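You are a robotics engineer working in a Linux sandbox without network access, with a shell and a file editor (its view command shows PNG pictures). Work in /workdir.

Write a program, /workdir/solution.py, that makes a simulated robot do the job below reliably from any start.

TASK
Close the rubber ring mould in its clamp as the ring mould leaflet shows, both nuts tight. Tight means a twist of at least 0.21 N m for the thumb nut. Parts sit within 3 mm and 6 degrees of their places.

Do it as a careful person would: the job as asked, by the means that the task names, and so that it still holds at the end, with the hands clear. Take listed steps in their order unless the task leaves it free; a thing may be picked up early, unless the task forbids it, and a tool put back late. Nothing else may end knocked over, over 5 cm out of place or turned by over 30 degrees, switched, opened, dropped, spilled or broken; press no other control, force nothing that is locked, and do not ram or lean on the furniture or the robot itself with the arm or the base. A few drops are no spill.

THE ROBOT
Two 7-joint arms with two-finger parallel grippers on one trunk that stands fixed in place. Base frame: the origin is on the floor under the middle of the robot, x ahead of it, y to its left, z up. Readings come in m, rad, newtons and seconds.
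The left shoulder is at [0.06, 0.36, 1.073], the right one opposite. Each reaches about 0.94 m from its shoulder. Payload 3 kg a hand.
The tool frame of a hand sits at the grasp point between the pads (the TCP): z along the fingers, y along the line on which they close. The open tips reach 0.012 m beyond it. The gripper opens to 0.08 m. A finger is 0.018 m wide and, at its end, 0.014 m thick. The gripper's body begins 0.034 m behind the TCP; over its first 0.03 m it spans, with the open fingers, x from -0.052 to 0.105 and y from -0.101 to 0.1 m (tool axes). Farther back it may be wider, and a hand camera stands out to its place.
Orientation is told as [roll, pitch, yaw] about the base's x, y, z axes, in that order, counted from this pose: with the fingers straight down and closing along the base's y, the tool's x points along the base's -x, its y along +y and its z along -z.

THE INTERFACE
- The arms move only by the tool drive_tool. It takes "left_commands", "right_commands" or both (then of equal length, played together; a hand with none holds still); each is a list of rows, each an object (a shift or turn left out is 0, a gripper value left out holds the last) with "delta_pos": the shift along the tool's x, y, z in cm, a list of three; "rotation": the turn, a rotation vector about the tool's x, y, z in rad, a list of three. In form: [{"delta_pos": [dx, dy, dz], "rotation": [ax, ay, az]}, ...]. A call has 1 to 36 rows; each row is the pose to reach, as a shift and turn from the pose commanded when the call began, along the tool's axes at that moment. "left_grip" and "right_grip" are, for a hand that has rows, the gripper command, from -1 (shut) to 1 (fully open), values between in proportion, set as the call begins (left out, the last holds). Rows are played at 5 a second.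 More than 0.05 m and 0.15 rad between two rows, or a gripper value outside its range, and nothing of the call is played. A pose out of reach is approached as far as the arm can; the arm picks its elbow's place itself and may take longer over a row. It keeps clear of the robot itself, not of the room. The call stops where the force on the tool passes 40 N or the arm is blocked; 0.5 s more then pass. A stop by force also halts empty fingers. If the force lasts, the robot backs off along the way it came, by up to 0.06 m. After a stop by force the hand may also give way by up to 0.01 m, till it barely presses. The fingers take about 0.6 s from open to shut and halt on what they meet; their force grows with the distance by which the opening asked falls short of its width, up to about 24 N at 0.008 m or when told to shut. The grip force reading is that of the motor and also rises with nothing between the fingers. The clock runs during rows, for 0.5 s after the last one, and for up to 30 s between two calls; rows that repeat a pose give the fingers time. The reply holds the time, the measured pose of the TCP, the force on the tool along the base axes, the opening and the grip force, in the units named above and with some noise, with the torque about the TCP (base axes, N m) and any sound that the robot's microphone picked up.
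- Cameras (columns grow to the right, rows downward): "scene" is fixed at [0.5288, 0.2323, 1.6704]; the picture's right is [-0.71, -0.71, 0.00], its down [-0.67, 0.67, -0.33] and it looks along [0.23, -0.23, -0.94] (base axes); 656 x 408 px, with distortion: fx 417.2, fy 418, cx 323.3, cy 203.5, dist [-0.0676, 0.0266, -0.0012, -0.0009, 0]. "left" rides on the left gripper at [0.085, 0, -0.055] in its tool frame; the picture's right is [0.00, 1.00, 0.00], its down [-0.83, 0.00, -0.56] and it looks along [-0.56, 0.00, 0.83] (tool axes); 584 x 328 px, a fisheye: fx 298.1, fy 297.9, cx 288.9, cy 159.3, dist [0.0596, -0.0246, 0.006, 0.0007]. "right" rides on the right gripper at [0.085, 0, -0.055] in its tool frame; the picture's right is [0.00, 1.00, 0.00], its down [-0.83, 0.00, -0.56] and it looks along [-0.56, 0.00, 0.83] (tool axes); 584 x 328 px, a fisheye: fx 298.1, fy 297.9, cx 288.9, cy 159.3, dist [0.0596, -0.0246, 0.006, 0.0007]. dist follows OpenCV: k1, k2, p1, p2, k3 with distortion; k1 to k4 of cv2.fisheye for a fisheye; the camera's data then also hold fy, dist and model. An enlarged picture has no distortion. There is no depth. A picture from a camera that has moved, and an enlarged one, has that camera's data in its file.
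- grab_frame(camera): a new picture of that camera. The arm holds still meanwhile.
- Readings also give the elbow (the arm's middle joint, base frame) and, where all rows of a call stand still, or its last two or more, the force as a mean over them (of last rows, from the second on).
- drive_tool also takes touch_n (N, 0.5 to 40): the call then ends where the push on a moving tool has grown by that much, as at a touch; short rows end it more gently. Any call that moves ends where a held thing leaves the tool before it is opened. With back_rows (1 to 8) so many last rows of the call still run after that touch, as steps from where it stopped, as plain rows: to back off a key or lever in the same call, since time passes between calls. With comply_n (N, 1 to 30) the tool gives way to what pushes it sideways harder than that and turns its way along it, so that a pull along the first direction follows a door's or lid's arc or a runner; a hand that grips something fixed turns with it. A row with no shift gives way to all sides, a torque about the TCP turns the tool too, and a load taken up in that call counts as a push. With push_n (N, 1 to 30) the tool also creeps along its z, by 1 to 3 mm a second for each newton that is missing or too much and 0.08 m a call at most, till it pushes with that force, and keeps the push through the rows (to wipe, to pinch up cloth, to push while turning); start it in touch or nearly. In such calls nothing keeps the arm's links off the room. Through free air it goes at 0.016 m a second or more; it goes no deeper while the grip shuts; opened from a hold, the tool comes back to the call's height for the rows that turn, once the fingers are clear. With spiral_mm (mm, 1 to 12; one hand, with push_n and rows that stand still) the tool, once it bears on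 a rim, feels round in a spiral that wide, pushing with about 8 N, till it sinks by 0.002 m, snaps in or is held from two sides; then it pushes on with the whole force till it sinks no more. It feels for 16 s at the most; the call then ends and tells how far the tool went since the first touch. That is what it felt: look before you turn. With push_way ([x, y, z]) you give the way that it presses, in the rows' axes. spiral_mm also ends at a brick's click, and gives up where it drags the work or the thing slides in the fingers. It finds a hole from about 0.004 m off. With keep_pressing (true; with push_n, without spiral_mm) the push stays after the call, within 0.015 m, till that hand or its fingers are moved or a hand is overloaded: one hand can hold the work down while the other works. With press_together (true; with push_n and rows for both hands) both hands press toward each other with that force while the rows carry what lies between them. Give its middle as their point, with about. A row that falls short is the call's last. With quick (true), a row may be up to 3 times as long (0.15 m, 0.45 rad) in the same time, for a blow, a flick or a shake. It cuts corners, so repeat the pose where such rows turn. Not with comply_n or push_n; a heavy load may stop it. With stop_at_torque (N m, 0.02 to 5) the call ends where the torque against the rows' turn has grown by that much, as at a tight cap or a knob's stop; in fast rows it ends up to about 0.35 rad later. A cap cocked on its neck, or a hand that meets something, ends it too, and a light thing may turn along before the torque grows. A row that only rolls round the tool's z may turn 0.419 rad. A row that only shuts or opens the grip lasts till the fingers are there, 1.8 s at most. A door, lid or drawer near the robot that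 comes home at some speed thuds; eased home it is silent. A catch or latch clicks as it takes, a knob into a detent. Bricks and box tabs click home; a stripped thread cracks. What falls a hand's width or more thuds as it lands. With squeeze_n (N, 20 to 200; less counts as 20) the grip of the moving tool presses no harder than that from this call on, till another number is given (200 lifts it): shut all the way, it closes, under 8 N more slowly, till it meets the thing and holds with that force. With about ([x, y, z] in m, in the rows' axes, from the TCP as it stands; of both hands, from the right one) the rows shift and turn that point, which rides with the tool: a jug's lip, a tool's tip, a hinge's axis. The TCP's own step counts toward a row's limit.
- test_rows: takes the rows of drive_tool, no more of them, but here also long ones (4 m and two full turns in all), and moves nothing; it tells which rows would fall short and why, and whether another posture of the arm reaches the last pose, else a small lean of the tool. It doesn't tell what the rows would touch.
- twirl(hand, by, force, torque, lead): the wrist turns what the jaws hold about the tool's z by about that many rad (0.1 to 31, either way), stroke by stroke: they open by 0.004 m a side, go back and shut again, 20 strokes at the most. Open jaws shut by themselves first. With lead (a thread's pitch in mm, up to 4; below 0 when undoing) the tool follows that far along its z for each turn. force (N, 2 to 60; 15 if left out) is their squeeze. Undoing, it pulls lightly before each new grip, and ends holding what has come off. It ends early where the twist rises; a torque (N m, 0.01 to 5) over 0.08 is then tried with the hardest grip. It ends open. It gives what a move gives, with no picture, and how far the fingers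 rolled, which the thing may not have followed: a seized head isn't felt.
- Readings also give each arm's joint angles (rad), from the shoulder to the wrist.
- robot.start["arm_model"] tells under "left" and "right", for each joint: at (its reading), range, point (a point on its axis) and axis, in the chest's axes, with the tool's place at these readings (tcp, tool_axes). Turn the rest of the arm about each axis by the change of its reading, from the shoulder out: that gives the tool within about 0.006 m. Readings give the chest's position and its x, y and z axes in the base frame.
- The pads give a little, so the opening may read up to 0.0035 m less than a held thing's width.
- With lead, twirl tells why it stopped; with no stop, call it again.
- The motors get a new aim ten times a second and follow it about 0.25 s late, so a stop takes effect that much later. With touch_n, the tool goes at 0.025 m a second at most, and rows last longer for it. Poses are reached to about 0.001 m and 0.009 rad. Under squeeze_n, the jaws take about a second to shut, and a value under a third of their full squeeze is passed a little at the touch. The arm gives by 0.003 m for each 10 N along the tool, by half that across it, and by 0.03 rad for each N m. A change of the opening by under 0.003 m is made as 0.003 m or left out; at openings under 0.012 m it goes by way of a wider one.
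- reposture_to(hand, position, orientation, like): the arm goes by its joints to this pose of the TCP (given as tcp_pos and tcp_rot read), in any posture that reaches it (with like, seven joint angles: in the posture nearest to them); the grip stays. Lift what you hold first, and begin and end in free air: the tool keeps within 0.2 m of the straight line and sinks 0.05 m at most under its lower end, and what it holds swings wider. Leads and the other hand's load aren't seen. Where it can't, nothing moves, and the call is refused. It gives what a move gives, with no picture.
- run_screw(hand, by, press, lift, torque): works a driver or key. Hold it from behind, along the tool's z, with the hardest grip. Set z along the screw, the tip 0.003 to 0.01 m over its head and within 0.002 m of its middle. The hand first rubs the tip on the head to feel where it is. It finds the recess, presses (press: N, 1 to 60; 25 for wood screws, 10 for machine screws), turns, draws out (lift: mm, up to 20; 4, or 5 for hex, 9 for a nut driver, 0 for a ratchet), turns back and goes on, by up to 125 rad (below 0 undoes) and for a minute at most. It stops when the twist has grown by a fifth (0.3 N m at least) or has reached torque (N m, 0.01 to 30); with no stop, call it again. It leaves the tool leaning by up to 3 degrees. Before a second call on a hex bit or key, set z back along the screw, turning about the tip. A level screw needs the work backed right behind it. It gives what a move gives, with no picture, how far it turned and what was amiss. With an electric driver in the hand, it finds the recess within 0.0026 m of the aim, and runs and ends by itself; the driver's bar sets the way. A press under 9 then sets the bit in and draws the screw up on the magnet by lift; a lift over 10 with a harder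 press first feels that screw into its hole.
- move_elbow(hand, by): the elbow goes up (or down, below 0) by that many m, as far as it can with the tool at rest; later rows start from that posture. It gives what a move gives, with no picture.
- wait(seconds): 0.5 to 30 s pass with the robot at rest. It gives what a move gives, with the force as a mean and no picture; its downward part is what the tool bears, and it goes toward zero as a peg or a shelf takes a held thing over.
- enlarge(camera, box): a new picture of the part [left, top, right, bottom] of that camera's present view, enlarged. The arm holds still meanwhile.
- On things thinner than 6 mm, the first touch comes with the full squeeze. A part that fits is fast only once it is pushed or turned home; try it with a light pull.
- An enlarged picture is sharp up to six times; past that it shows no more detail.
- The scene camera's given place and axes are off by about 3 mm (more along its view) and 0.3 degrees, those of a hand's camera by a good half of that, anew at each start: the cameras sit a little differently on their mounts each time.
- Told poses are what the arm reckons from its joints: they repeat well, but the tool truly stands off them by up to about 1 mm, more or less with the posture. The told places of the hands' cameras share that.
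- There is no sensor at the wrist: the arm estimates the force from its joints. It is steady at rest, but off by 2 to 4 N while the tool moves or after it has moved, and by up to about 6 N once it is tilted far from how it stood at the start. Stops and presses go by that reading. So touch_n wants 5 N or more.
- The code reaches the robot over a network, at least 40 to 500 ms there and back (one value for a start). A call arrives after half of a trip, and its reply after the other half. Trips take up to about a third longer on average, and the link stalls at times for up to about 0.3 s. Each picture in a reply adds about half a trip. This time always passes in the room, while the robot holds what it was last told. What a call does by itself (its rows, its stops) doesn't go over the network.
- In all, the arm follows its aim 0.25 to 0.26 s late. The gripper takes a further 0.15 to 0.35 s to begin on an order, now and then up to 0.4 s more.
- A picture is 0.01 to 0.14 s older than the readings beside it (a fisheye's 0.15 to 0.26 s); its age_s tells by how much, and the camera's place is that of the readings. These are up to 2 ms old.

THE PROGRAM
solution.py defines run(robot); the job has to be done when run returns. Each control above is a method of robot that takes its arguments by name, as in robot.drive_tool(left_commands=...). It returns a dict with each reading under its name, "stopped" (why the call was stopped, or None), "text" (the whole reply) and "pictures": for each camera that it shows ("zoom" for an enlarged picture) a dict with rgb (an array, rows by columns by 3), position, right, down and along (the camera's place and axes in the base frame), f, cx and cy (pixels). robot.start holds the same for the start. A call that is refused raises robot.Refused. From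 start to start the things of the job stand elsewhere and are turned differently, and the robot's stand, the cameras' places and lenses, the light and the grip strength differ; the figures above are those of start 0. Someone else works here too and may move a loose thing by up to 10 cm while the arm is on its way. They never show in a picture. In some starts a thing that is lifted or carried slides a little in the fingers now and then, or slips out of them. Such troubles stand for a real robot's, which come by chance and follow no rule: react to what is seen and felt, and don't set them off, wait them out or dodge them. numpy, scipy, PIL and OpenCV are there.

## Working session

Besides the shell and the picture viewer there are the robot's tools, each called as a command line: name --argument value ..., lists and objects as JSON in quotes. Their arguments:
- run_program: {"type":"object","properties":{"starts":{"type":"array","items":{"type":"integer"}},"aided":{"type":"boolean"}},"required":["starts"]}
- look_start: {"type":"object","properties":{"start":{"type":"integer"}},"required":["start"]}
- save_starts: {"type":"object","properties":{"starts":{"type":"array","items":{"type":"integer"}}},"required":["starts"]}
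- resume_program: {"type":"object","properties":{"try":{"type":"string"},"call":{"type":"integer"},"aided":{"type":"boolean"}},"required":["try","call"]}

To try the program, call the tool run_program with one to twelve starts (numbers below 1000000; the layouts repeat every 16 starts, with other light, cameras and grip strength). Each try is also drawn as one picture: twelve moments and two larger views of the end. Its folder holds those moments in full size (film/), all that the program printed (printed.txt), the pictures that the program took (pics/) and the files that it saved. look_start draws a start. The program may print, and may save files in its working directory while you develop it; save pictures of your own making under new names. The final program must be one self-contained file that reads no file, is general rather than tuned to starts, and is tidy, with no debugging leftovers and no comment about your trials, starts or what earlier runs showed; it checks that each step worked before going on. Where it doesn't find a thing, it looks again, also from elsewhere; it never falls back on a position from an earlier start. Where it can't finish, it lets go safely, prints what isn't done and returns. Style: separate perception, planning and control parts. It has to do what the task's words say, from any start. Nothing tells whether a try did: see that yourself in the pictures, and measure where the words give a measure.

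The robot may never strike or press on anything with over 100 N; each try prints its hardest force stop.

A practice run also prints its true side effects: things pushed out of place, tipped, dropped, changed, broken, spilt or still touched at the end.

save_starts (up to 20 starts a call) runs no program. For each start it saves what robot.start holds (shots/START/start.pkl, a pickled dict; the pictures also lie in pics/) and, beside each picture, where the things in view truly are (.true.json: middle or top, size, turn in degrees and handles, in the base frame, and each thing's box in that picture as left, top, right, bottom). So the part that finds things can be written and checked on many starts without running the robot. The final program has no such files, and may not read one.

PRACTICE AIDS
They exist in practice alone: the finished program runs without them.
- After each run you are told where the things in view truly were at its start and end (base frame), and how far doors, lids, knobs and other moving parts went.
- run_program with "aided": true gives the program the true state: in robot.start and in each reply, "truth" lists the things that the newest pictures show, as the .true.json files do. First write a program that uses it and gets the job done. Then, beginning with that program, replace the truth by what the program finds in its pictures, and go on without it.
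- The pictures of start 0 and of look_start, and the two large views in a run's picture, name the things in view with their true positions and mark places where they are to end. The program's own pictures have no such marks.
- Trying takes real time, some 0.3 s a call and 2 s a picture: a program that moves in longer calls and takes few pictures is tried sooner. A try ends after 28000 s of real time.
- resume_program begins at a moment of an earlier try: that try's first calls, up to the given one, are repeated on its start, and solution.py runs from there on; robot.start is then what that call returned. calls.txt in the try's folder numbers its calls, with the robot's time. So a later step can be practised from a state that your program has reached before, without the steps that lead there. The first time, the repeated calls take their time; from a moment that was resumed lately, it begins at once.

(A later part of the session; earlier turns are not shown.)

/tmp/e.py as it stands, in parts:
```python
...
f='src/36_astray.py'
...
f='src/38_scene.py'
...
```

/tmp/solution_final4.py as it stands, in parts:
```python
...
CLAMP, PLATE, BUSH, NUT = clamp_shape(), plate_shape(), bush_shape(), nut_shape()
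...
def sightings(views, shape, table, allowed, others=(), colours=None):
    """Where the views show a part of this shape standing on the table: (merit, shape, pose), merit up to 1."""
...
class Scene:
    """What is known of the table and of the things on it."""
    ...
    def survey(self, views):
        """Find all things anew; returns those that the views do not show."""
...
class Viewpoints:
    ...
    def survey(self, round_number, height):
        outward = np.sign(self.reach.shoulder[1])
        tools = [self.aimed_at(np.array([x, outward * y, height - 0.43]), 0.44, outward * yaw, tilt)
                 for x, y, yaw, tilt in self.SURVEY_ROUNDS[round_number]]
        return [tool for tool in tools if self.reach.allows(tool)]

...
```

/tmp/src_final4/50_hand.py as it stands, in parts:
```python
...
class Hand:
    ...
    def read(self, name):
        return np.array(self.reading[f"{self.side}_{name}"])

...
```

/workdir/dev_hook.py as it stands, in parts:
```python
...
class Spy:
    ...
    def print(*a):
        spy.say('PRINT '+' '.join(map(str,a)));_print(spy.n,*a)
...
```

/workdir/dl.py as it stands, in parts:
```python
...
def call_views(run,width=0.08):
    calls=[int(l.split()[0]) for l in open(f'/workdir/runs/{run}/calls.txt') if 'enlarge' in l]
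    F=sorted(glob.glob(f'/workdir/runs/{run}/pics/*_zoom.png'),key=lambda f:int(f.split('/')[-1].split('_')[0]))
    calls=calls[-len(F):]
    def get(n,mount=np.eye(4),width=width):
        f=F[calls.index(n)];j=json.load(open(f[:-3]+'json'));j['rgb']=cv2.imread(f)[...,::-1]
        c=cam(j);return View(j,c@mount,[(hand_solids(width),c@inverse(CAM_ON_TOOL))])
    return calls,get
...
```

View /workdir/v/a.png

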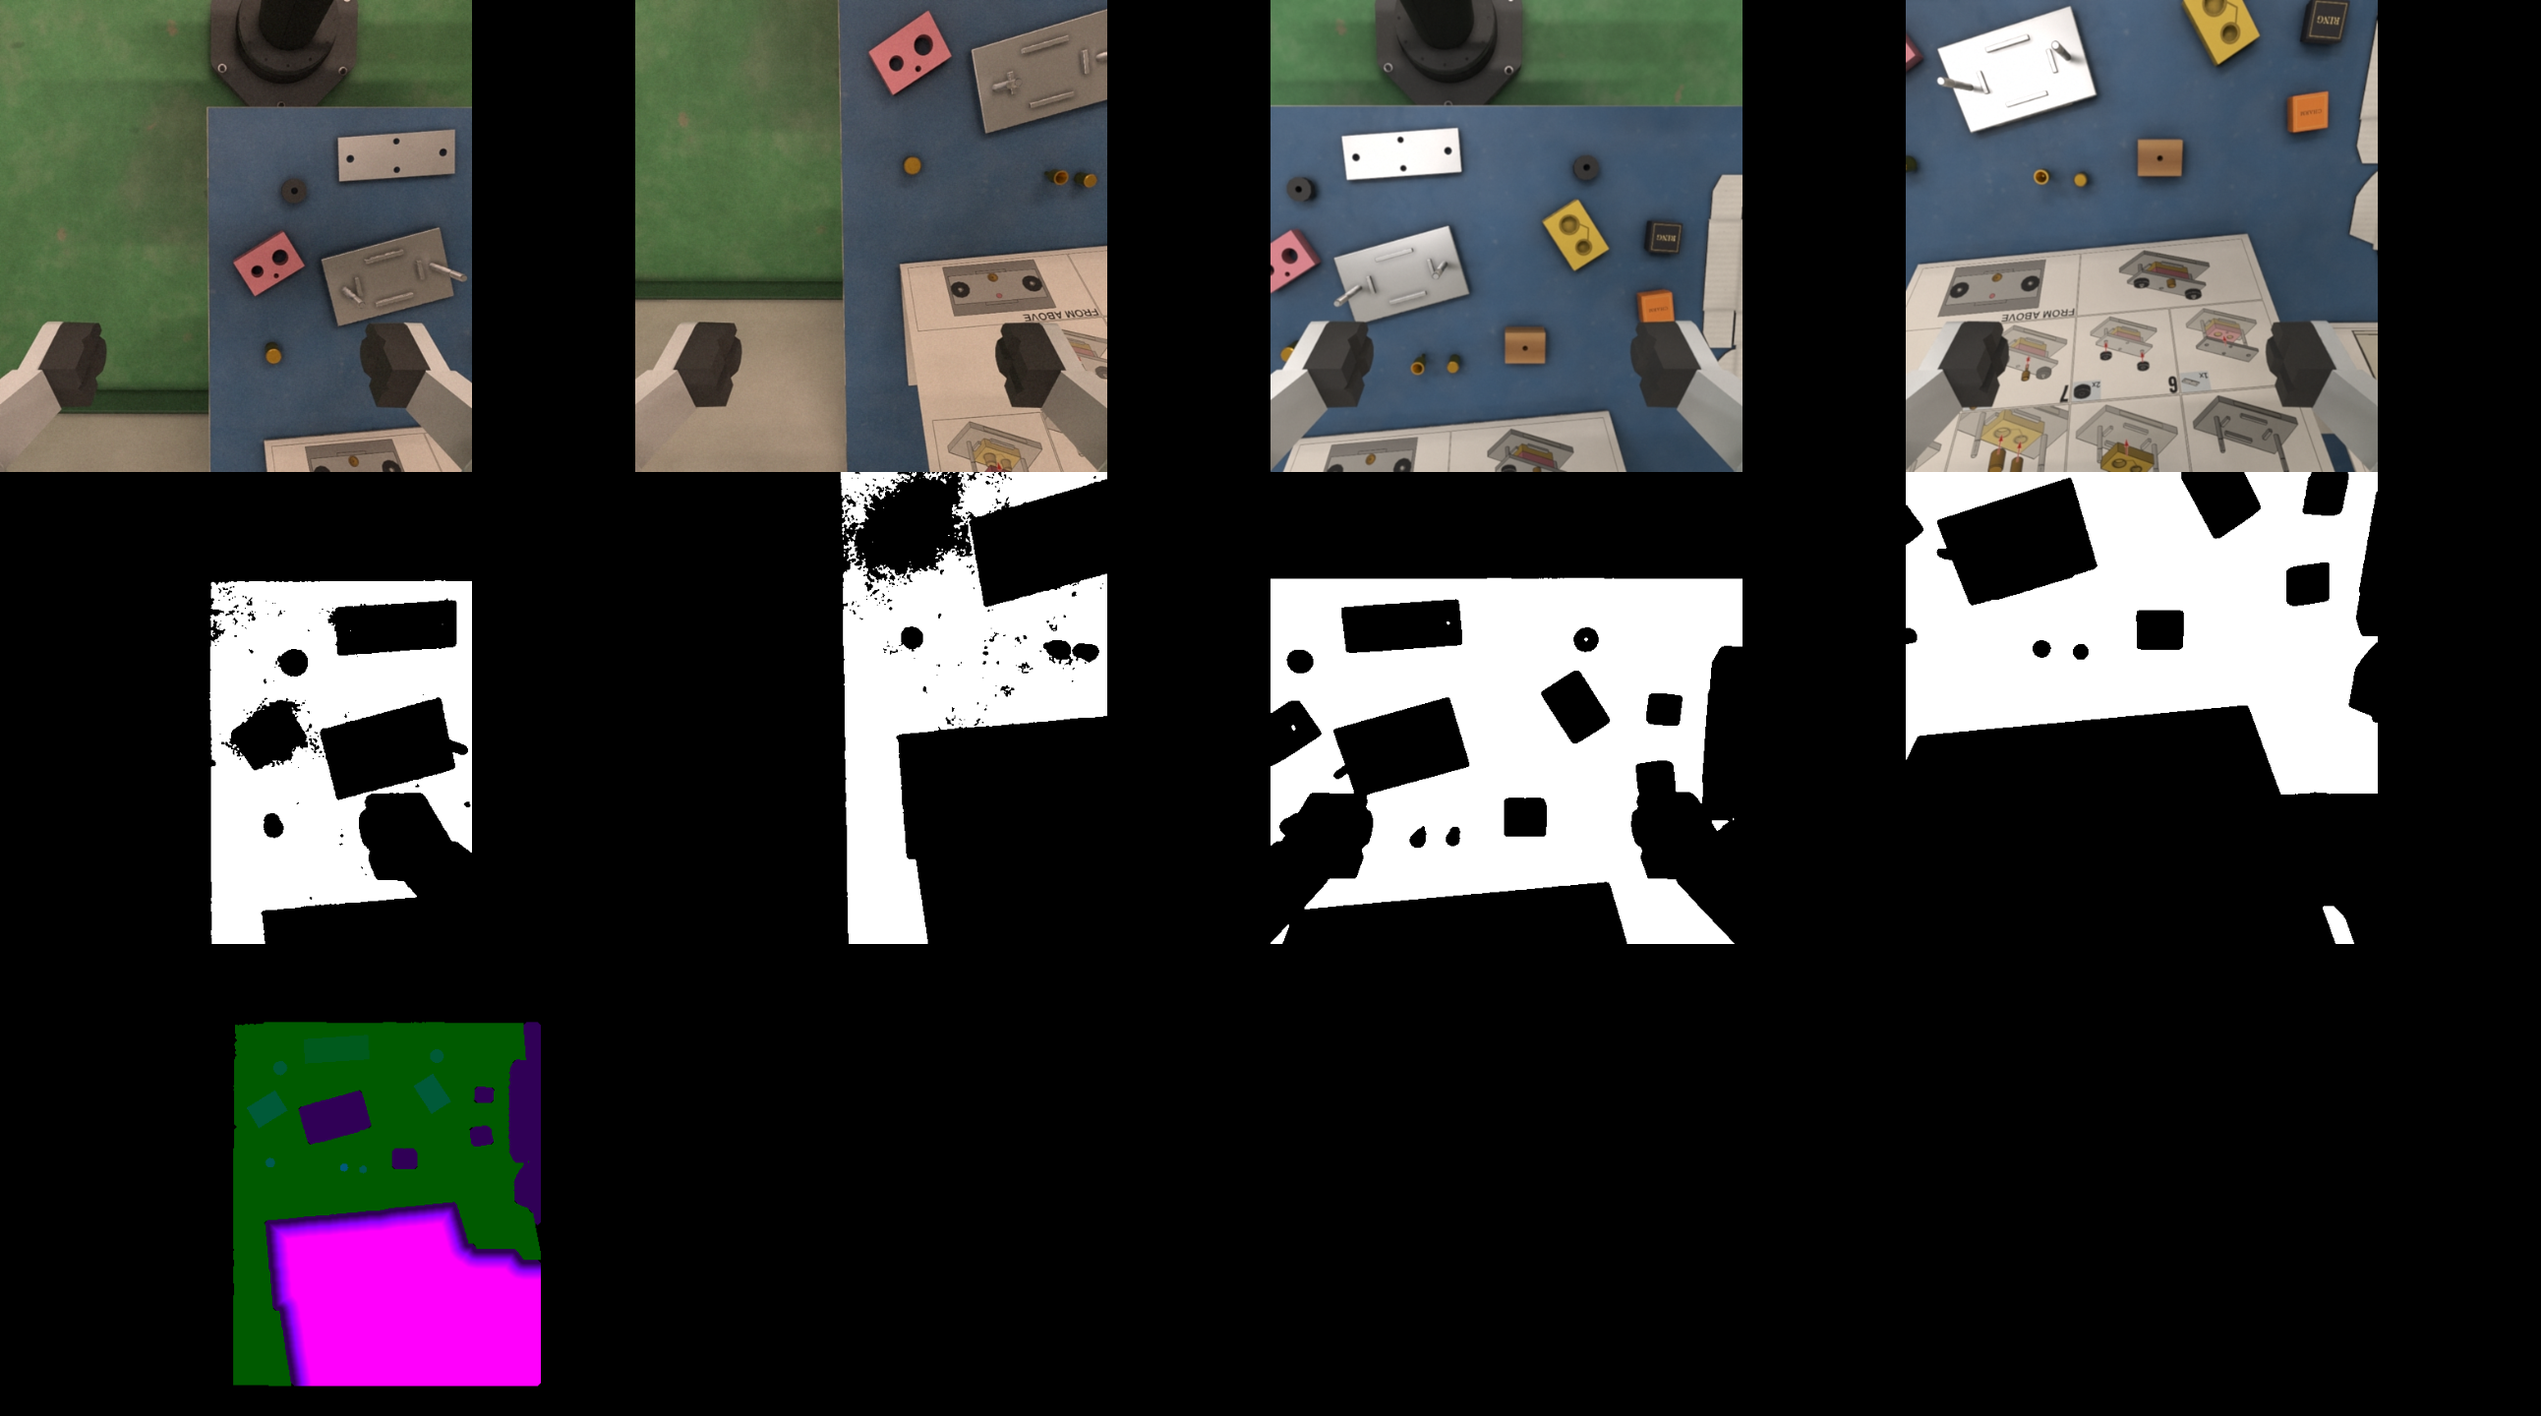

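```bash
cd /workdir; cat > /tmp/t6.py <<'E'
import glob,cv2,numpy as np,re
seen={}
for d in sorted(glob.glob('/workdir/runs/0[2-9]*_start*')):
    s=int(d.split('start')[-1])
    F=sorted(glob.glob(d+'/pics/*_zoom.png'),key=lambda f:int(f.split('/')[-1].split('_')[0]))
    if s in seen or len(F)<60: continue
    seen[s]=d
    for k in (0,2):
        im=cv2.GaussianBlur(cv2.imread(F[k])[...,::-1].astype(np.float32),(0,0),.8)
        h,sa,v=np.moveaxis(cv2.cvtColor(im/255,cv2.COLOR_RGB2HSV),-1,0)
        b=(h>185)&(h<250)&(sa>.12); p=b&(sa>.7*np.percentile(sa[b],75))
        t=np.median(im[p],0);g=np.array([.72,1,1.28])*t.mean()/t
        old=((h>190)&(h<240)&(sa>.3)).mean()
        print(s,k,round(float(np.median(sa[p])),3),round(float(np.median(h[p]))),round(float(np.median(v[p])),2),*g.round(3),round(p.mean(),2),round(old,2),d.split('/')[-1])
E
python /tmp/t6.py > /tmp/o6; wc -l /tmp/o6; sort -k3 -n /tmp/o6 | head -8; sort -k3 -n /tmp/o6 | tail -4; for k in 4 5 6 7 8; do sort -k$k -n /tmp/o6 | sed -n '1p;$p'; done; grep -n "View(" -B8 -A3 src/50_hand.py; sed -n 1,32p src/50_hand.py
cat > /tmp/t7.py <<'E'
exec(open('/workdir/dl.py').read())
calls,g=call_views('085_start194')
for n in (4,10):
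  V=[g(c) for c in calls[:n]]
  sc=Scene();print([t.name for t in sc.survey(V)],sc.table)
  print([(round(s[0],2),s[2][:2,3]) for col in (['steel'],['steel','gold','pink','black']) for s in sightings(V,CLAMP,sc.table,True,colours=col)])
E
python /tmp/t7.py
```

```text
222 /tmp/o6
194 0 0.276 212 0.35 0.86 1.007 1.094 0.26 0.06 085_start194
109 0 0.31 208 0.44 0.893 0.99 1.081 0.29 0.19 045_start109
126 0 0.322 209 0.48 0.898 0.998 1.07 0.45 0.36 049_start126
91 0 0.337 211 0.42 0.908 1.004 1.057 0.3 0.28 039_start91
112 2 0.346 210 0.53 0.915 1.001 1.054 0.29 0.27 045_start112
180 0 0.346 202 0.41 0.93 0.966 1.075 0.23 0.23 074_start180
155 0 0.357 209 0.38 0.927 0.996 1.05 0.3 0.3 056_start155
98 0 0.358 207 0.5 0.934 0.989 1.051 0.27 0.26 041_start98
197 0 0.506 212 0.62 1.081 1.015 0.949 0.15 0.16 085_start197
91 2 0.507 210 0.49 1.096 0.999 0.953 0.44 0.44 039_start91
159 0 0.512 212 0.45 1.095 1.015 0.943 0.25 0.25 056_start159
149 0 0.521 211 0.52 1.109 1.011 0.94 0.16 0.16 050_start149
180 0 0.346 202 0.41 0.93 0.966 1.075 0.23 0.23 074_start180
99 2 0.475 218 0.38 1.031 1.057 0.944 0.45 0.46 041_start99
131 2 0.461 209 0.33 1.045 0.994 0.981 0.45 0.45 049_start131
29 2 0.439 211 0.63 1.012 1.005 0.989 0.38 0.39 079_start29
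194 0 0.276 212 0.35 0.86 1.007 1.094 0.26 0.06 085_start194
149 0 0.521 211 0.52 1.109 1.011 0.94 0.16 0.16 050_start149
180 0 0.346 202 0.41 0.93 0.966 1.075 0.23 0.23 074_start180
99 2 0.475 218 0.38 1.031 1.057 0.944 0.45 0.46 041_start99
149 0 0.521 211 0.52 1.109 1.011 0.94 0.16 0.16 050_start149
194 0 0.276 212 0.35 0.86 1.007 1.094 0.26 0.06 085_start194
187-            local = transform(inverse(self.pose @ self.camera_on_tool), points)
188-            off_axis = np.arctan2(np.linalg.norm(local[:, :2], axis=1), local[:, 2])
189-            pixels = (self.lens["cx"], self.lens["cy"]) + self.lens["f"] * off_axis[:, None] * unit(local[:, :2])
190-            low, high = np.clip(pixels.min(0), 0, size), np.clip(pixels.max(0), 0, size)
191-            middle, half = (low + high) / 2, np.clip((high - low).max() / 2 + 14, size[0] / 12, half)
192-        corner = np.rint(np.clip(middle - half, 0, size - 2 * int(half))).astype(int)
193-        box = [*corner.tolist(), *(corner + 2 * int(half)).tolist()]
194-        picture = self.robot.enlarge(camera=self.side, box=box)["pictures"]["zoom"]
195:        return View(picture, camera_pose(picture) @ self.mount_error, [(solids, self.pose @ pose) for solids, pose in self.blockers])
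196-
197-    def refit_load(self, view, others):
198-        """Measure how the load sits in the fingers, unless it is hidden; returns False if it is not there."""
# ======================================================================================
# Control
# ======================================================================================

class Lost(Trouble):
    """Something is not where it was thought to be."""


class Outdated(Trouble):
    """A plan no longer suits what is seen."""


class FellShort(Trouble):
    """An arm could not take a pose."""


def camera_pose(picture):
    axes = Rotation.from_matrix(np.array([picture["right"], picture["down"], picture["along"]]).T).as_matrix()
    return make_pose(picture["position"], axes)


def grip_command(opening):
    return 2 * opening / FULL_OPENING - 1


class Hand:
    """One arm with its gripper and its camera."""

    ROWS_PER_CALL, REST_ROWS = 34, 2
    TOUCH, LIGHT_SQUEEZE, HARD_SQUEEZE = 7.0, 15.0, 60.0
    BRISK_ROLL, FEELING_ROLLS, CORNER_RISE = 0.3, (0.2,) * 4, 0.7 * MM

['clamp'] 0.737793035168563
[]
[] 0.7371904207377826
[(np.float64(0.52), array([0.93, 0.46])), (np.float64(0.53), array([0.93, 0.46]))]
```

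```bash
cd /workdir; md5sum solution.py /tmp/solution_final4.py; ls src; cat build.sh; wc -l src/*.py; cat /tmp/t5.py; cat /tmp/t7.py; cat dl.py
```

```text
9eefd2a85865fa585e48f8bfc122cf0c  solution.py
9eefd2a85865fa585e48f8bfc122cf0c  /tmp/solution_final4.py
00_head.py
10_geometry.py
20_shapes.py
30_fit.py
35_find.py
36_astray.py
38_scene.py
45_arm.py
47_plan.py
48_views.py
50_hand.py
60_job.py
#!/bin/bash
cd /workdir
cat src/*.py > solution.py
if [ "$1" != final ]; then cat dev_hook.py >> solution.py; fi
python -m py_compile solution.py
    23 src/00_head.py
   185 src/10_geometry.py
   151 src/20_shapes.py
   247 src/30_fit.py
   207 src/35_find.py
    99 src/36_astray.py
   319 src/38_scene.py
    81 src/45_arm.py
   564 src/47_plan.py
    51 src/48_views.py
   208 src/50_hand.py
   509 src/60_job.py
  2644 total
exec(open('/workdir/dl.py').read())
import sys
calls,g=call_views(sys.argv[1]);print(calls[:30])
V=[g(c) for c in calls[:4]]
sc=Scene();print([t.name for t in sc.survey(V)],sc.table)
ims=[v.rgb for v in V]+[np.dstack([v.colours['table']*255]*3).astype(np.uint8) for v in V]
h=np.dstack([np.clip(sc.clutter*2000,0,255),sc.bare*90,Terrain(sc).heights.clip(0,.07)*3600]).astype(np.uint8)
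ims=[cv2.resize(i,(480,int(480*i.shape[0]/i.shape[1]))) for i in ims]
ims.append(cv2.resize(h,(ims[0].shape[0]*h.shape[1]//h.shape[0],ims[0].shape[0])))
mont(ims,'v/a.png',4,1)
for v in V:
    hsv=cv2.cvtColor(v.image/255,cv2.COLOR_RGB2HSV);m=v.colours['table'];print(np.median(v.image[m],0),np.percentile(hsv[m],[2,50,98],0).T.round(2).tolist())
exec(open('/workdir/dl.py').read())
calls,g=call_views('085_start194')
for n in (4,10):
  V=[g(c) for c in calls[:n]]
  sc=Scene();print([t.name for t in sc.survey(V)],sc.table)
  print([(round(s[0],2),s[2][:2,3]) for col in (['steel'],['steel','gold','pink','black']) for s in sightings(V,CLAMP,sc.table,True,colours=col)])
import pickle,sys,glob,json,time
for f in sorted(glob.glob('/workdir/src/[0-4]*.py')): exec(compile(open(f).read(),f,'exec'))
from mont import mont
np.set_printoptions(precision=2,suppress=True,linewidth=170)
def cam(p):
    A=np.array([p['right'],p['down'],p['along']]).T; U,_,V=np.linalg.svd(A); return make_pose(p['position'],U@V)
def draw(v,sh,pose,oth=(),im=None,col=(255,0,0)):
    im=v.rgb.copy() if im is None else im;e=visible_edges(v,sh,pose,oth)
    for p in v.project(transform(pose,e[:,:3])): cv2.circle(im,(int(p[0]*8),int(p[1]*8)),7,col,-1,cv2.LINE_AA,3)
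    return im
NAMES={'yellow mould half':YELLOW,'pink mould half':PINK,'pressure plate':PLATE,'mould clamp':CLAMP,'slim brass core':SLIM,'stout brass core':STOUT,'brass sprue bush':BUSH,'thumb nut':NUT}
def truth(s):
    T={}
    for c in('scene','left','right'):
        for t in json.load(open(f'/workdir/shots/{s%16}/pics/000_{c}.true.json'))['things']: T[(t['name'],tuple(t['centre']))]=t
    return [(NAMES[t['name']],flat_pose(*t['centre'][:2],.74,np.radians(t['yaw']))) for t in T.values() if t['name'] in NAMES]

def survey_log(s):
    return pickle.load(open(glob.glob(f'/workdir/runs/00[89]_start{16+s}/log.pkl')[0],'rb'))[0]
def views_of(log): return [View(e['pic'],cam(e['pic']),[(hand_solids(e['width']),e['tool'])]) for e in log]
CAM_ON_TOOL=make_pose((0.085,0,-0.055),Rotation.from_matrix(np.array([[0,1,0],[-.829,0,-.559],[-.559,0,.829]]).T).as_matrix())
def run_views(run,width=0.08):
    out=[]
    for f in sorted(glob.glob(f'/workdir/runs/{run}/pics/*_zoom.png')):
        j=json.load(open(f[:-3]+'json'));j['rgb']=cv2.imread(f)[...,::-1]
        c=cam(j);out.append(View(j,c,[(hand_solids(width),c@inverse(CAM_ON_TOOL))]))
    return out
def call_views(run,width=0.08):
    calls=[int(l.split()[0]) for l in open(f'/workdir/runs/{run}/calls.txt') if 'enlarge' in l]
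    F=sorted(glob.glob(f'/workdir/runs/{run}/pics/*_zoom.png'),key=lambda f:int(f.split('/')[-1].split('_')[0]))
    calls=calls[-len(F):]
    def get(n,mount=np.eye(4),width=width):
        f=F[calls.index(n)];j=json.load(open(f[:-3]+'json'));j['rgb']=cv2.imread(f)[...,::-1]
        c=cam(j);return View(j,c@mount,[(hand_solids(width),c@inverse(CAM_ON_TOOL))])
    return calls,get
import zlib
def load(run,n=None):
    S=pickle.loads(zlib.decompress(open(f'/workdir/runs/{run}/states.z','rb').read()))
    n=max(k for k in S if n is None or k<=n);st=S[n]
    if isinstance(st,bytes): st=pickle.loads(zlib.decompress(st))
    sc=Scene();T=[sc.clamp]+sc.parts
    for t,p in zip(T,st['poses']): t.pose=p
    sc.mounted=[T[i] for i in st['mounted']];sc.table=st['table'];sc.clutter=st['clutter'].astype(np.float32)
    sc.bare=np.unpackbits(st['bare']).reshape(Grid.SHAPE)>0
    s=st['start']
    P=Planner(sc,{side:Reach(s['arm_model'][side],np.array(s['chest position'])) for side in('right','left')})
    sides={};side=None
    for l in open(f'/workdir/runs/{run}/log.txt'):
        w=l.split()
        if len(w)>3 and w[2] in('drive_tool','reposture_to','twirl'): sides[int(w[0])+1]=sides[int(w[0])+2]={'l':'left','r':'right'}[w[3]],float(l.split(' w=')[1].split('/')[0])/1e3
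    try: calls,g=call_views(run)
    except Exception: calls,g=[],None
    def views(a,b=None): return [g(c,st['mounts'][sides[c][0]],sides[c][1]) for c in calls if a<=c<=(b or a)]
    return sc,P,views
```

```bash
cd /workdir; cat src/30_fit.py
```

```text
# ======================================================================================
# Perception
# ======================================================================================

class Grid:
    """A map of the table from above: rows run along x, columns along y."""

    CELL, LOW, SHAPE = 2 * MM, np.array([0.2, -0.7]), (520, 700)

    @classmethod
    def cells(cls, points):
        cells = np.clip(np.rint((points[..., :2] - cls.LOW) / cls.CELL), 0, np.subtract(cls.SHAPE, 1)).astype(int)
        return cells[..., 0], cells[..., 1]

    @classmethod
    def place(cls, cell):
        return cls.LOW + np.asarray(cell) * cls.CELL

    @classmethod
    def paint(cls, image, points, value):
        """Fill the convex hull of the points."""
        corners = np.rint(16 * (points[:, :2] - cls.LOW)[:, ::-1] / cls.CELL).astype(np.int32)
        return cv2.fillConvexPoly(image, cv2.convexHull(corners), value, shift=4)

    @classmethod
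    def depth_inside(cls, mask):
        return cv2.distanceTransform(mask.astype(np.uint8), cv2.DIST_L2, 5) * cls.CELL


class View:
    """An undistorted picture, the camera's pose, and the things that may stand in its way."""

    TABLE_TINT, GLARE = np.array([0.72, 1.0, 1.28]), 0.93

    def __init__(self, picture, camera, blockers=()):
        self.rgb = np.asarray(picture["rgb"], np.uint8)
        self.image = cv2.GaussianBlur(self.rgb.astype(np.float32), (0, 0), 0.8)
        self.focal = np.array([picture["f"], picture.get("fy", picture["f"])])
        self.centre = np.array([picture["cx"], picture["cy"]])
        self.camera, self.blockers = camera, list(blockers)

    @classmethod
    def imagined(cls, camera, blockers):
        """A blank view of about the field of a hand's camera, to tell what it would show."""
        return cls({"rgb": np.zeros((60, 110, 3)), "f": 50.0, "cx": 55.0, "cy": 30.0}, camera, blockers)

    @property
    def eye(self):
        return self.camera[:3, 3]

    def local(self, points):
        return (points - self.eye) @ self.camera[:3, :3]

    def project(self, points):
        local = self.local(points)
        return self.centre + self.focal * local[..., :2] / np.maximum(local[..., 2:], 1e-3)

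    def on_level(self, pixels, z):
        """Where the rays through the pixels meet a level plane."""
        slopes = (np.asarray(pixels) - self.centre) / self.focal
        rays = np.concatenate([slopes, np.ones_like(slopes[..., :1])], -1) @ self.camera[:3, :3].T
        return self.eye + rays * (z - self.eye[2]) / np.minimum(rays[..., 2:], -1e-3)

    def contains(self, pixels, border=4):
        return ((pixels > border) & (pixels < np.array(self.rgb.shape[1::-1]) - 1 - border)).all(-1)

    def sample(self, pixels, image=None):
        image = self.image if image is None else image
        flat = np.asarray(pixels, np.float32).reshape(-1, 2)
        padded = np.resize(flat, (int(np.ceil(len(flat) / 512)) or 1, 512, 2))
        values = cv2.remap(image, padded[..., 0], padded[..., 1], cv2.INTER_LINEAR, borderMode=cv2.BORDER_REPLICATE)
        return values.reshape(-1, *image.shape[2:])[:len(flat)].reshape(*np.shape(pixels)[:-1], *image.shape[2:])

    def hidden(self, points, things, margin):
        hidden = np.zeros(len(points), bool)
        for solids, pose in things:
            back = inverse(pose)
            eye, local = transform(back, self.eye), transform(back, points)
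            for solid in solids:
                hidden |= solid.hides(eye, local, margin)
        return hidden

    def clear_of(self, points, others):
        """Which points are in the picture, with neither the hand nor another thing before them."""
        return self.contains(self.project(points)) & ~self.hidden(points, list(others) + self.blockers, 0.8 * MM)

    def shadow_of(self, things, margin):
        """The pixels that the things cover."""
        mask = np.zeros(self.rgb.shape[:2], np.uint8)
        for solids, pose in things:
            for solid in solids:
                points = transform(pose, solid.grown(margin).skin(30 * MM))
                if self.local(points)[:, 2].min() > 0.02:
                    cv2.fillConvexPoly(mask, cv2.convexHull(self.project(points).round().astype(np.int32)), 1)
        return mask > 0

    @cached_property
    def unblocked(self):
        return ~self.shadow_of(self.blockers, 2 * MM)

    @cached_property
    def colours(self):
        """A mask for each colour that matters, with the camera's colour cast taken out by the table's blue."""
        def analysed(image):
            hue, saturation, value = np.moveaxis(cv2.cvtColor(image / 255, cv2.COLOR_RGB2HSV), -1, 0)
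            return hue, saturation, value, (hue > 190) & (hue < 240) & (saturation > 0.22)

        _, saturation, _, blue = analysed(self.image)
        plain = blue & (saturation > 0.3)
        tint = np.median(self.image[plain], 0) if plain.mean() > 0.1 else self.TABLE_TINT
        gains = np.clip(self.TABLE_TINT * tint.mean() / tint, 0.85, 1.18).astype(np.float32)
        hue, saturation, value, blue = analysed(self.image * gains)
        light = np.median(value[blue]) if blue.mean() > 0.02 else 0.45
        return {"table": blue,
                "pink": ((hue > 315) | (hue < 10)) & (saturation > 0.17) & (saturation < 0.6),
                "gold": (hue > 12) & (hue < 80) & (saturation > np.where(value > self.GLARE, 0.1, 0.3)),
                "steel": (saturation < 0.22) & (value > 0.7 * light),
                "black": (saturation < 0.26) & (value < 0.9 * light)}

    def from_above(self, mask, z):
        """The mask laid onto the map's grid at height z, with NaN where the view shows nothing."""
        plane = np.array([[0, Grid.CELL, Grid.LOW[0] - self.eye[0]], [Grid.CELL, 0, Grid.LOW[1] - self.eye[1]],
                          [0, 0, z - self.eye[2]]])
        lens = np.array([[self.focal[0], 0, self.centre[0]], [0, self.focal[1], self.centre[1]], [0, 0, 1]])
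        return cv2.warpPerspective(np.where(self.unblocked, mask, np.nan).astype(np.float32),
                                   lens @ self.camera[:3, :3].T @ plane, Grid.SHAPE[::-1],
                                   flags=cv2.INTER_LINEAR | cv2.WARP_INVERSE_MAP, borderValue=np.nan)


def own_edges(view, shape, pose, others):
    eye = transform(inverse(pose), view.eye)
    edges = np.concatenate([shape.edges, *(shape.underside if eye[2] < 0 else ()), *[side.flanks(eye) for side in shape.round_sides]])
    points = transform(pose, edges[:, :3])
    facing = np.abs((unit(edges[:, :3] - eye) * edges[:, 3:]).sum(-1)) < 0.97
    return edges[facing & view.clear_of(points, others) & ~view.hidden(points, [(shape.solids, pose)], -0.25 * MM)]


def visible_edges(view, shape, pose, others):
    """The samples of the edges of the shape and its riders that the view shows, in the shape's own frame."""
    members = [(shape, np.eye(4)), *shape.riders]
    bodies = [(member.solids, pose @ offset) for member, offset in members]
    shown = []
    for index, (member, offset) in enumerate(members):
        edges = own_edges(view, member, pose @ offset, [*others, *bodies[:index], *bodies[index + 1:]])
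        shown.append(np.hstack([transform(offset, edges[:, :3]), edges[:, 3:] @ offset[:3, :3].T]))
    return np.concatenate(shown)


def share_shown(view, shape, pose, others):
    return len(visible_edges(view, shape, pose, others)) / len(shape.edges)


def projected_edges(view, edges, pose):
    """The edge samples as points, pixels and unit normals in the picture."""
    points = transform(pose, edges[:, :3])
    pixels = view.project(points)
    along = unit(view.project(points + 0.1 * MM * edges[:, 3:] @ pose[:3, :3].T) - pixels)
    return points, pixels, np.stack([-along[:, 1], along[:, 0]], -1)


def nearest_steps(view, pixels, normals, reach):
    """How far along each normal the colour steps most sharply, and how clear that step is (0 to 1)."""
    offsets = np.arange(-reach - 2, reach + 3)
    along = np.stack([normals[:, 1], -normals[:, 0]], -1)
    grid = (pixels[:, None, None] + offsets[None, :, None, None] * normals[:, None, None]
            + np.array([-2, 0, 2])[None, None, :, None] * along[:, None, None])
    profile = view.sample(grid).mean(2)
    steps = np.linalg.norm(profile[:, 2:] - profile[:, :-2], axis=-1)
    contrast = steps[:, 1:-1] / (profile[:, 2:-2].mean(-1) + 40)
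    peaks = (steps[:, 1:-1] >= steps[:, :-2]) & (steps[:, 1:-1] > steps[:, 2:])
    merit = peaks * np.minimum(contrast, 0.5) * np.exp(-0.7 * (offsets[2:-2] / reach) ** 2)
    rows, best = np.arange(len(pixels)), merit.argmax(1)
    before, peak, after = (steps[rows, best + k] for k in range(3))
    fraction = 0.5 * (before - after) / np.minimum(before - 2 * peak + after, -1e-6)
    clarity = peaks[rows, best] * np.clip((contrast[rows, best] - 0.035) / 0.1, 0, 1)
    return offsets[2:-2][best] + np.clip(fraction, -0.5, 0.5), clarity


def edge_equations(view, edges, pose, reach):
    """Pixel misfits of the edges, their weights, and their slopes for a step of the part and of the camera."""
    points, pixels, normals = projected_edges(view, edges, pose)
    local = view.local(points)
    reach = int(np.clip(reach * view.focal[0] / local[:, 2].mean(), 3, 30))
    misfits, clarity = nearest_steps(view, pixels, normals, reach)
    slope = normals * view.focal / local[:, 2:]
    slope = np.column_stack([slope, -(slope * local[:, :2]).sum(-1) / local[:, 2]])
    world = slope @ view.camera[:3, :3].T
    by_part = np.hstack([world, np.cross(points - pose[:3, 3], world)])
    by_camera = -np.hstack([slope, np.cross(local, slope)])
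    return misfits, clarity, by_part, by_camera, reach


def solve_robustly(slopes, misfits, clarity, scale, prior_weights, prior_misfits):
    """Least squares that discounts stray edges; all edges together count as a few dozen measurements."""
    step = np.zeros(slopes.shape[1])
    share = min(1.0, 60 / max(clarity.sum(), 1)) / 0.5 ** 2
    for width in (2 * scale, scale, scale):
        weights = share * clarity / (1 + ((misfits - slopes @ step) / width) ** 2) ** 2
        normal = (slopes * weights[:, None]).T @ slopes + prior_weights
        step = np.linalg.solve(normal, slopes.T @ (weights * misfits) + prior_weights @ prior_misfits)
    return step


def fit_pose(views, shape, pose, leeway, others=(), anchor=None, reach=2 * MM, axes=np.eye(3)):
    """Draw the shape's edges onto those in the views; leeway says how far the pose may leave the anchor.

    Leeway is three shifts and three turns along the given axes.
    Returns the pose and its support: the share of the visible edges that the pictures bear out.
    """
    anchor = pose if anchor is None else anchor
    frame = np.kron(np.eye(2), axes)
    prior = frame @ np.diag(np.asarray(leeway) ** -2.0) @ frame.T
    support = 0.0
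    for stage in (1, 1, 0.6, 0.6, 0.3, 0.3, 0.2):
        shown = [(view, visible_edges(view, shape, pose, others)) for view in views]
        equations = [edge_equations(view, edges, pose, stage * reach) for view, edges in shown if len(edges) > 8]
        if not equations:
            return pose, 0.0
        misfits, clarity, slopes = (np.concatenate([part[k] for part in equations]) for k in range(3))
        scale = max(1.2, 0.35 * max(part[4] for part in equations))
        step = solve_robustly(slopes, misfits, clarity, scale, prior, pose_difference(anchor, pose))
        support = float((np.minimum(2 * clarity, 1) * (np.abs(misfits - slopes @ step) < 1.3)).mean())
        pose = nudged(pose, step)
    return pose, support


def fit_mount(views, shape, pose, others):
    """The small shift and turn of the camera on its mount that makes all views of a part on the table agree.

    Returns it with the part's pose and the support that the views then give.
    """
    views, told, table = [copy.copy(view) for view in views], [view.camera for view in views], pose[2, 3]
    pose = fit_pose(views, shape, pose, ON_TABLE, others, reach=6 * MM)[0]
    mount = np.zeros(6)
    leeway = np.array([0.02, 0.02, 0.5 * MM, 1e-3, 1e-3, 0.3] + [1.5 * MM] * 3 + [0.003] * 3)
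    for reach in (3.5, 3.5, 2, 2, 1, 1, 0.7, 0.7):
        equations = [edge_equations(view, visible_edges(view, shape, pose, others), pose, reach * MM) for view in views]
        misfits, clarity, by_part, by_camera = (np.concatenate([part[k] for part in equations]) for k in range(4))
        slopes = np.hstack([by_part, by_camera])
        prior = np.concatenate([UP * (table - pose[2, 3]), swing_between(pose[:3, 2], UP), -mount])
        step = solve_robustly(slopes, misfits, clarity, 0.5 * equations[0][4], np.diag((0.25 * leeway) ** -2.0), prior)
        pose, mount = nudged(pose, step[:6]), mount + step[6:]
        for view, camera in zip(views, told):
            view.camera = camera @ nudged(np.eye(4), mount)
    return nudged(np.eye(4), mount), pose, np.median([fit_pose([view], shape, pose, ANY_HEIGHT, others)[1] for view in views])
```

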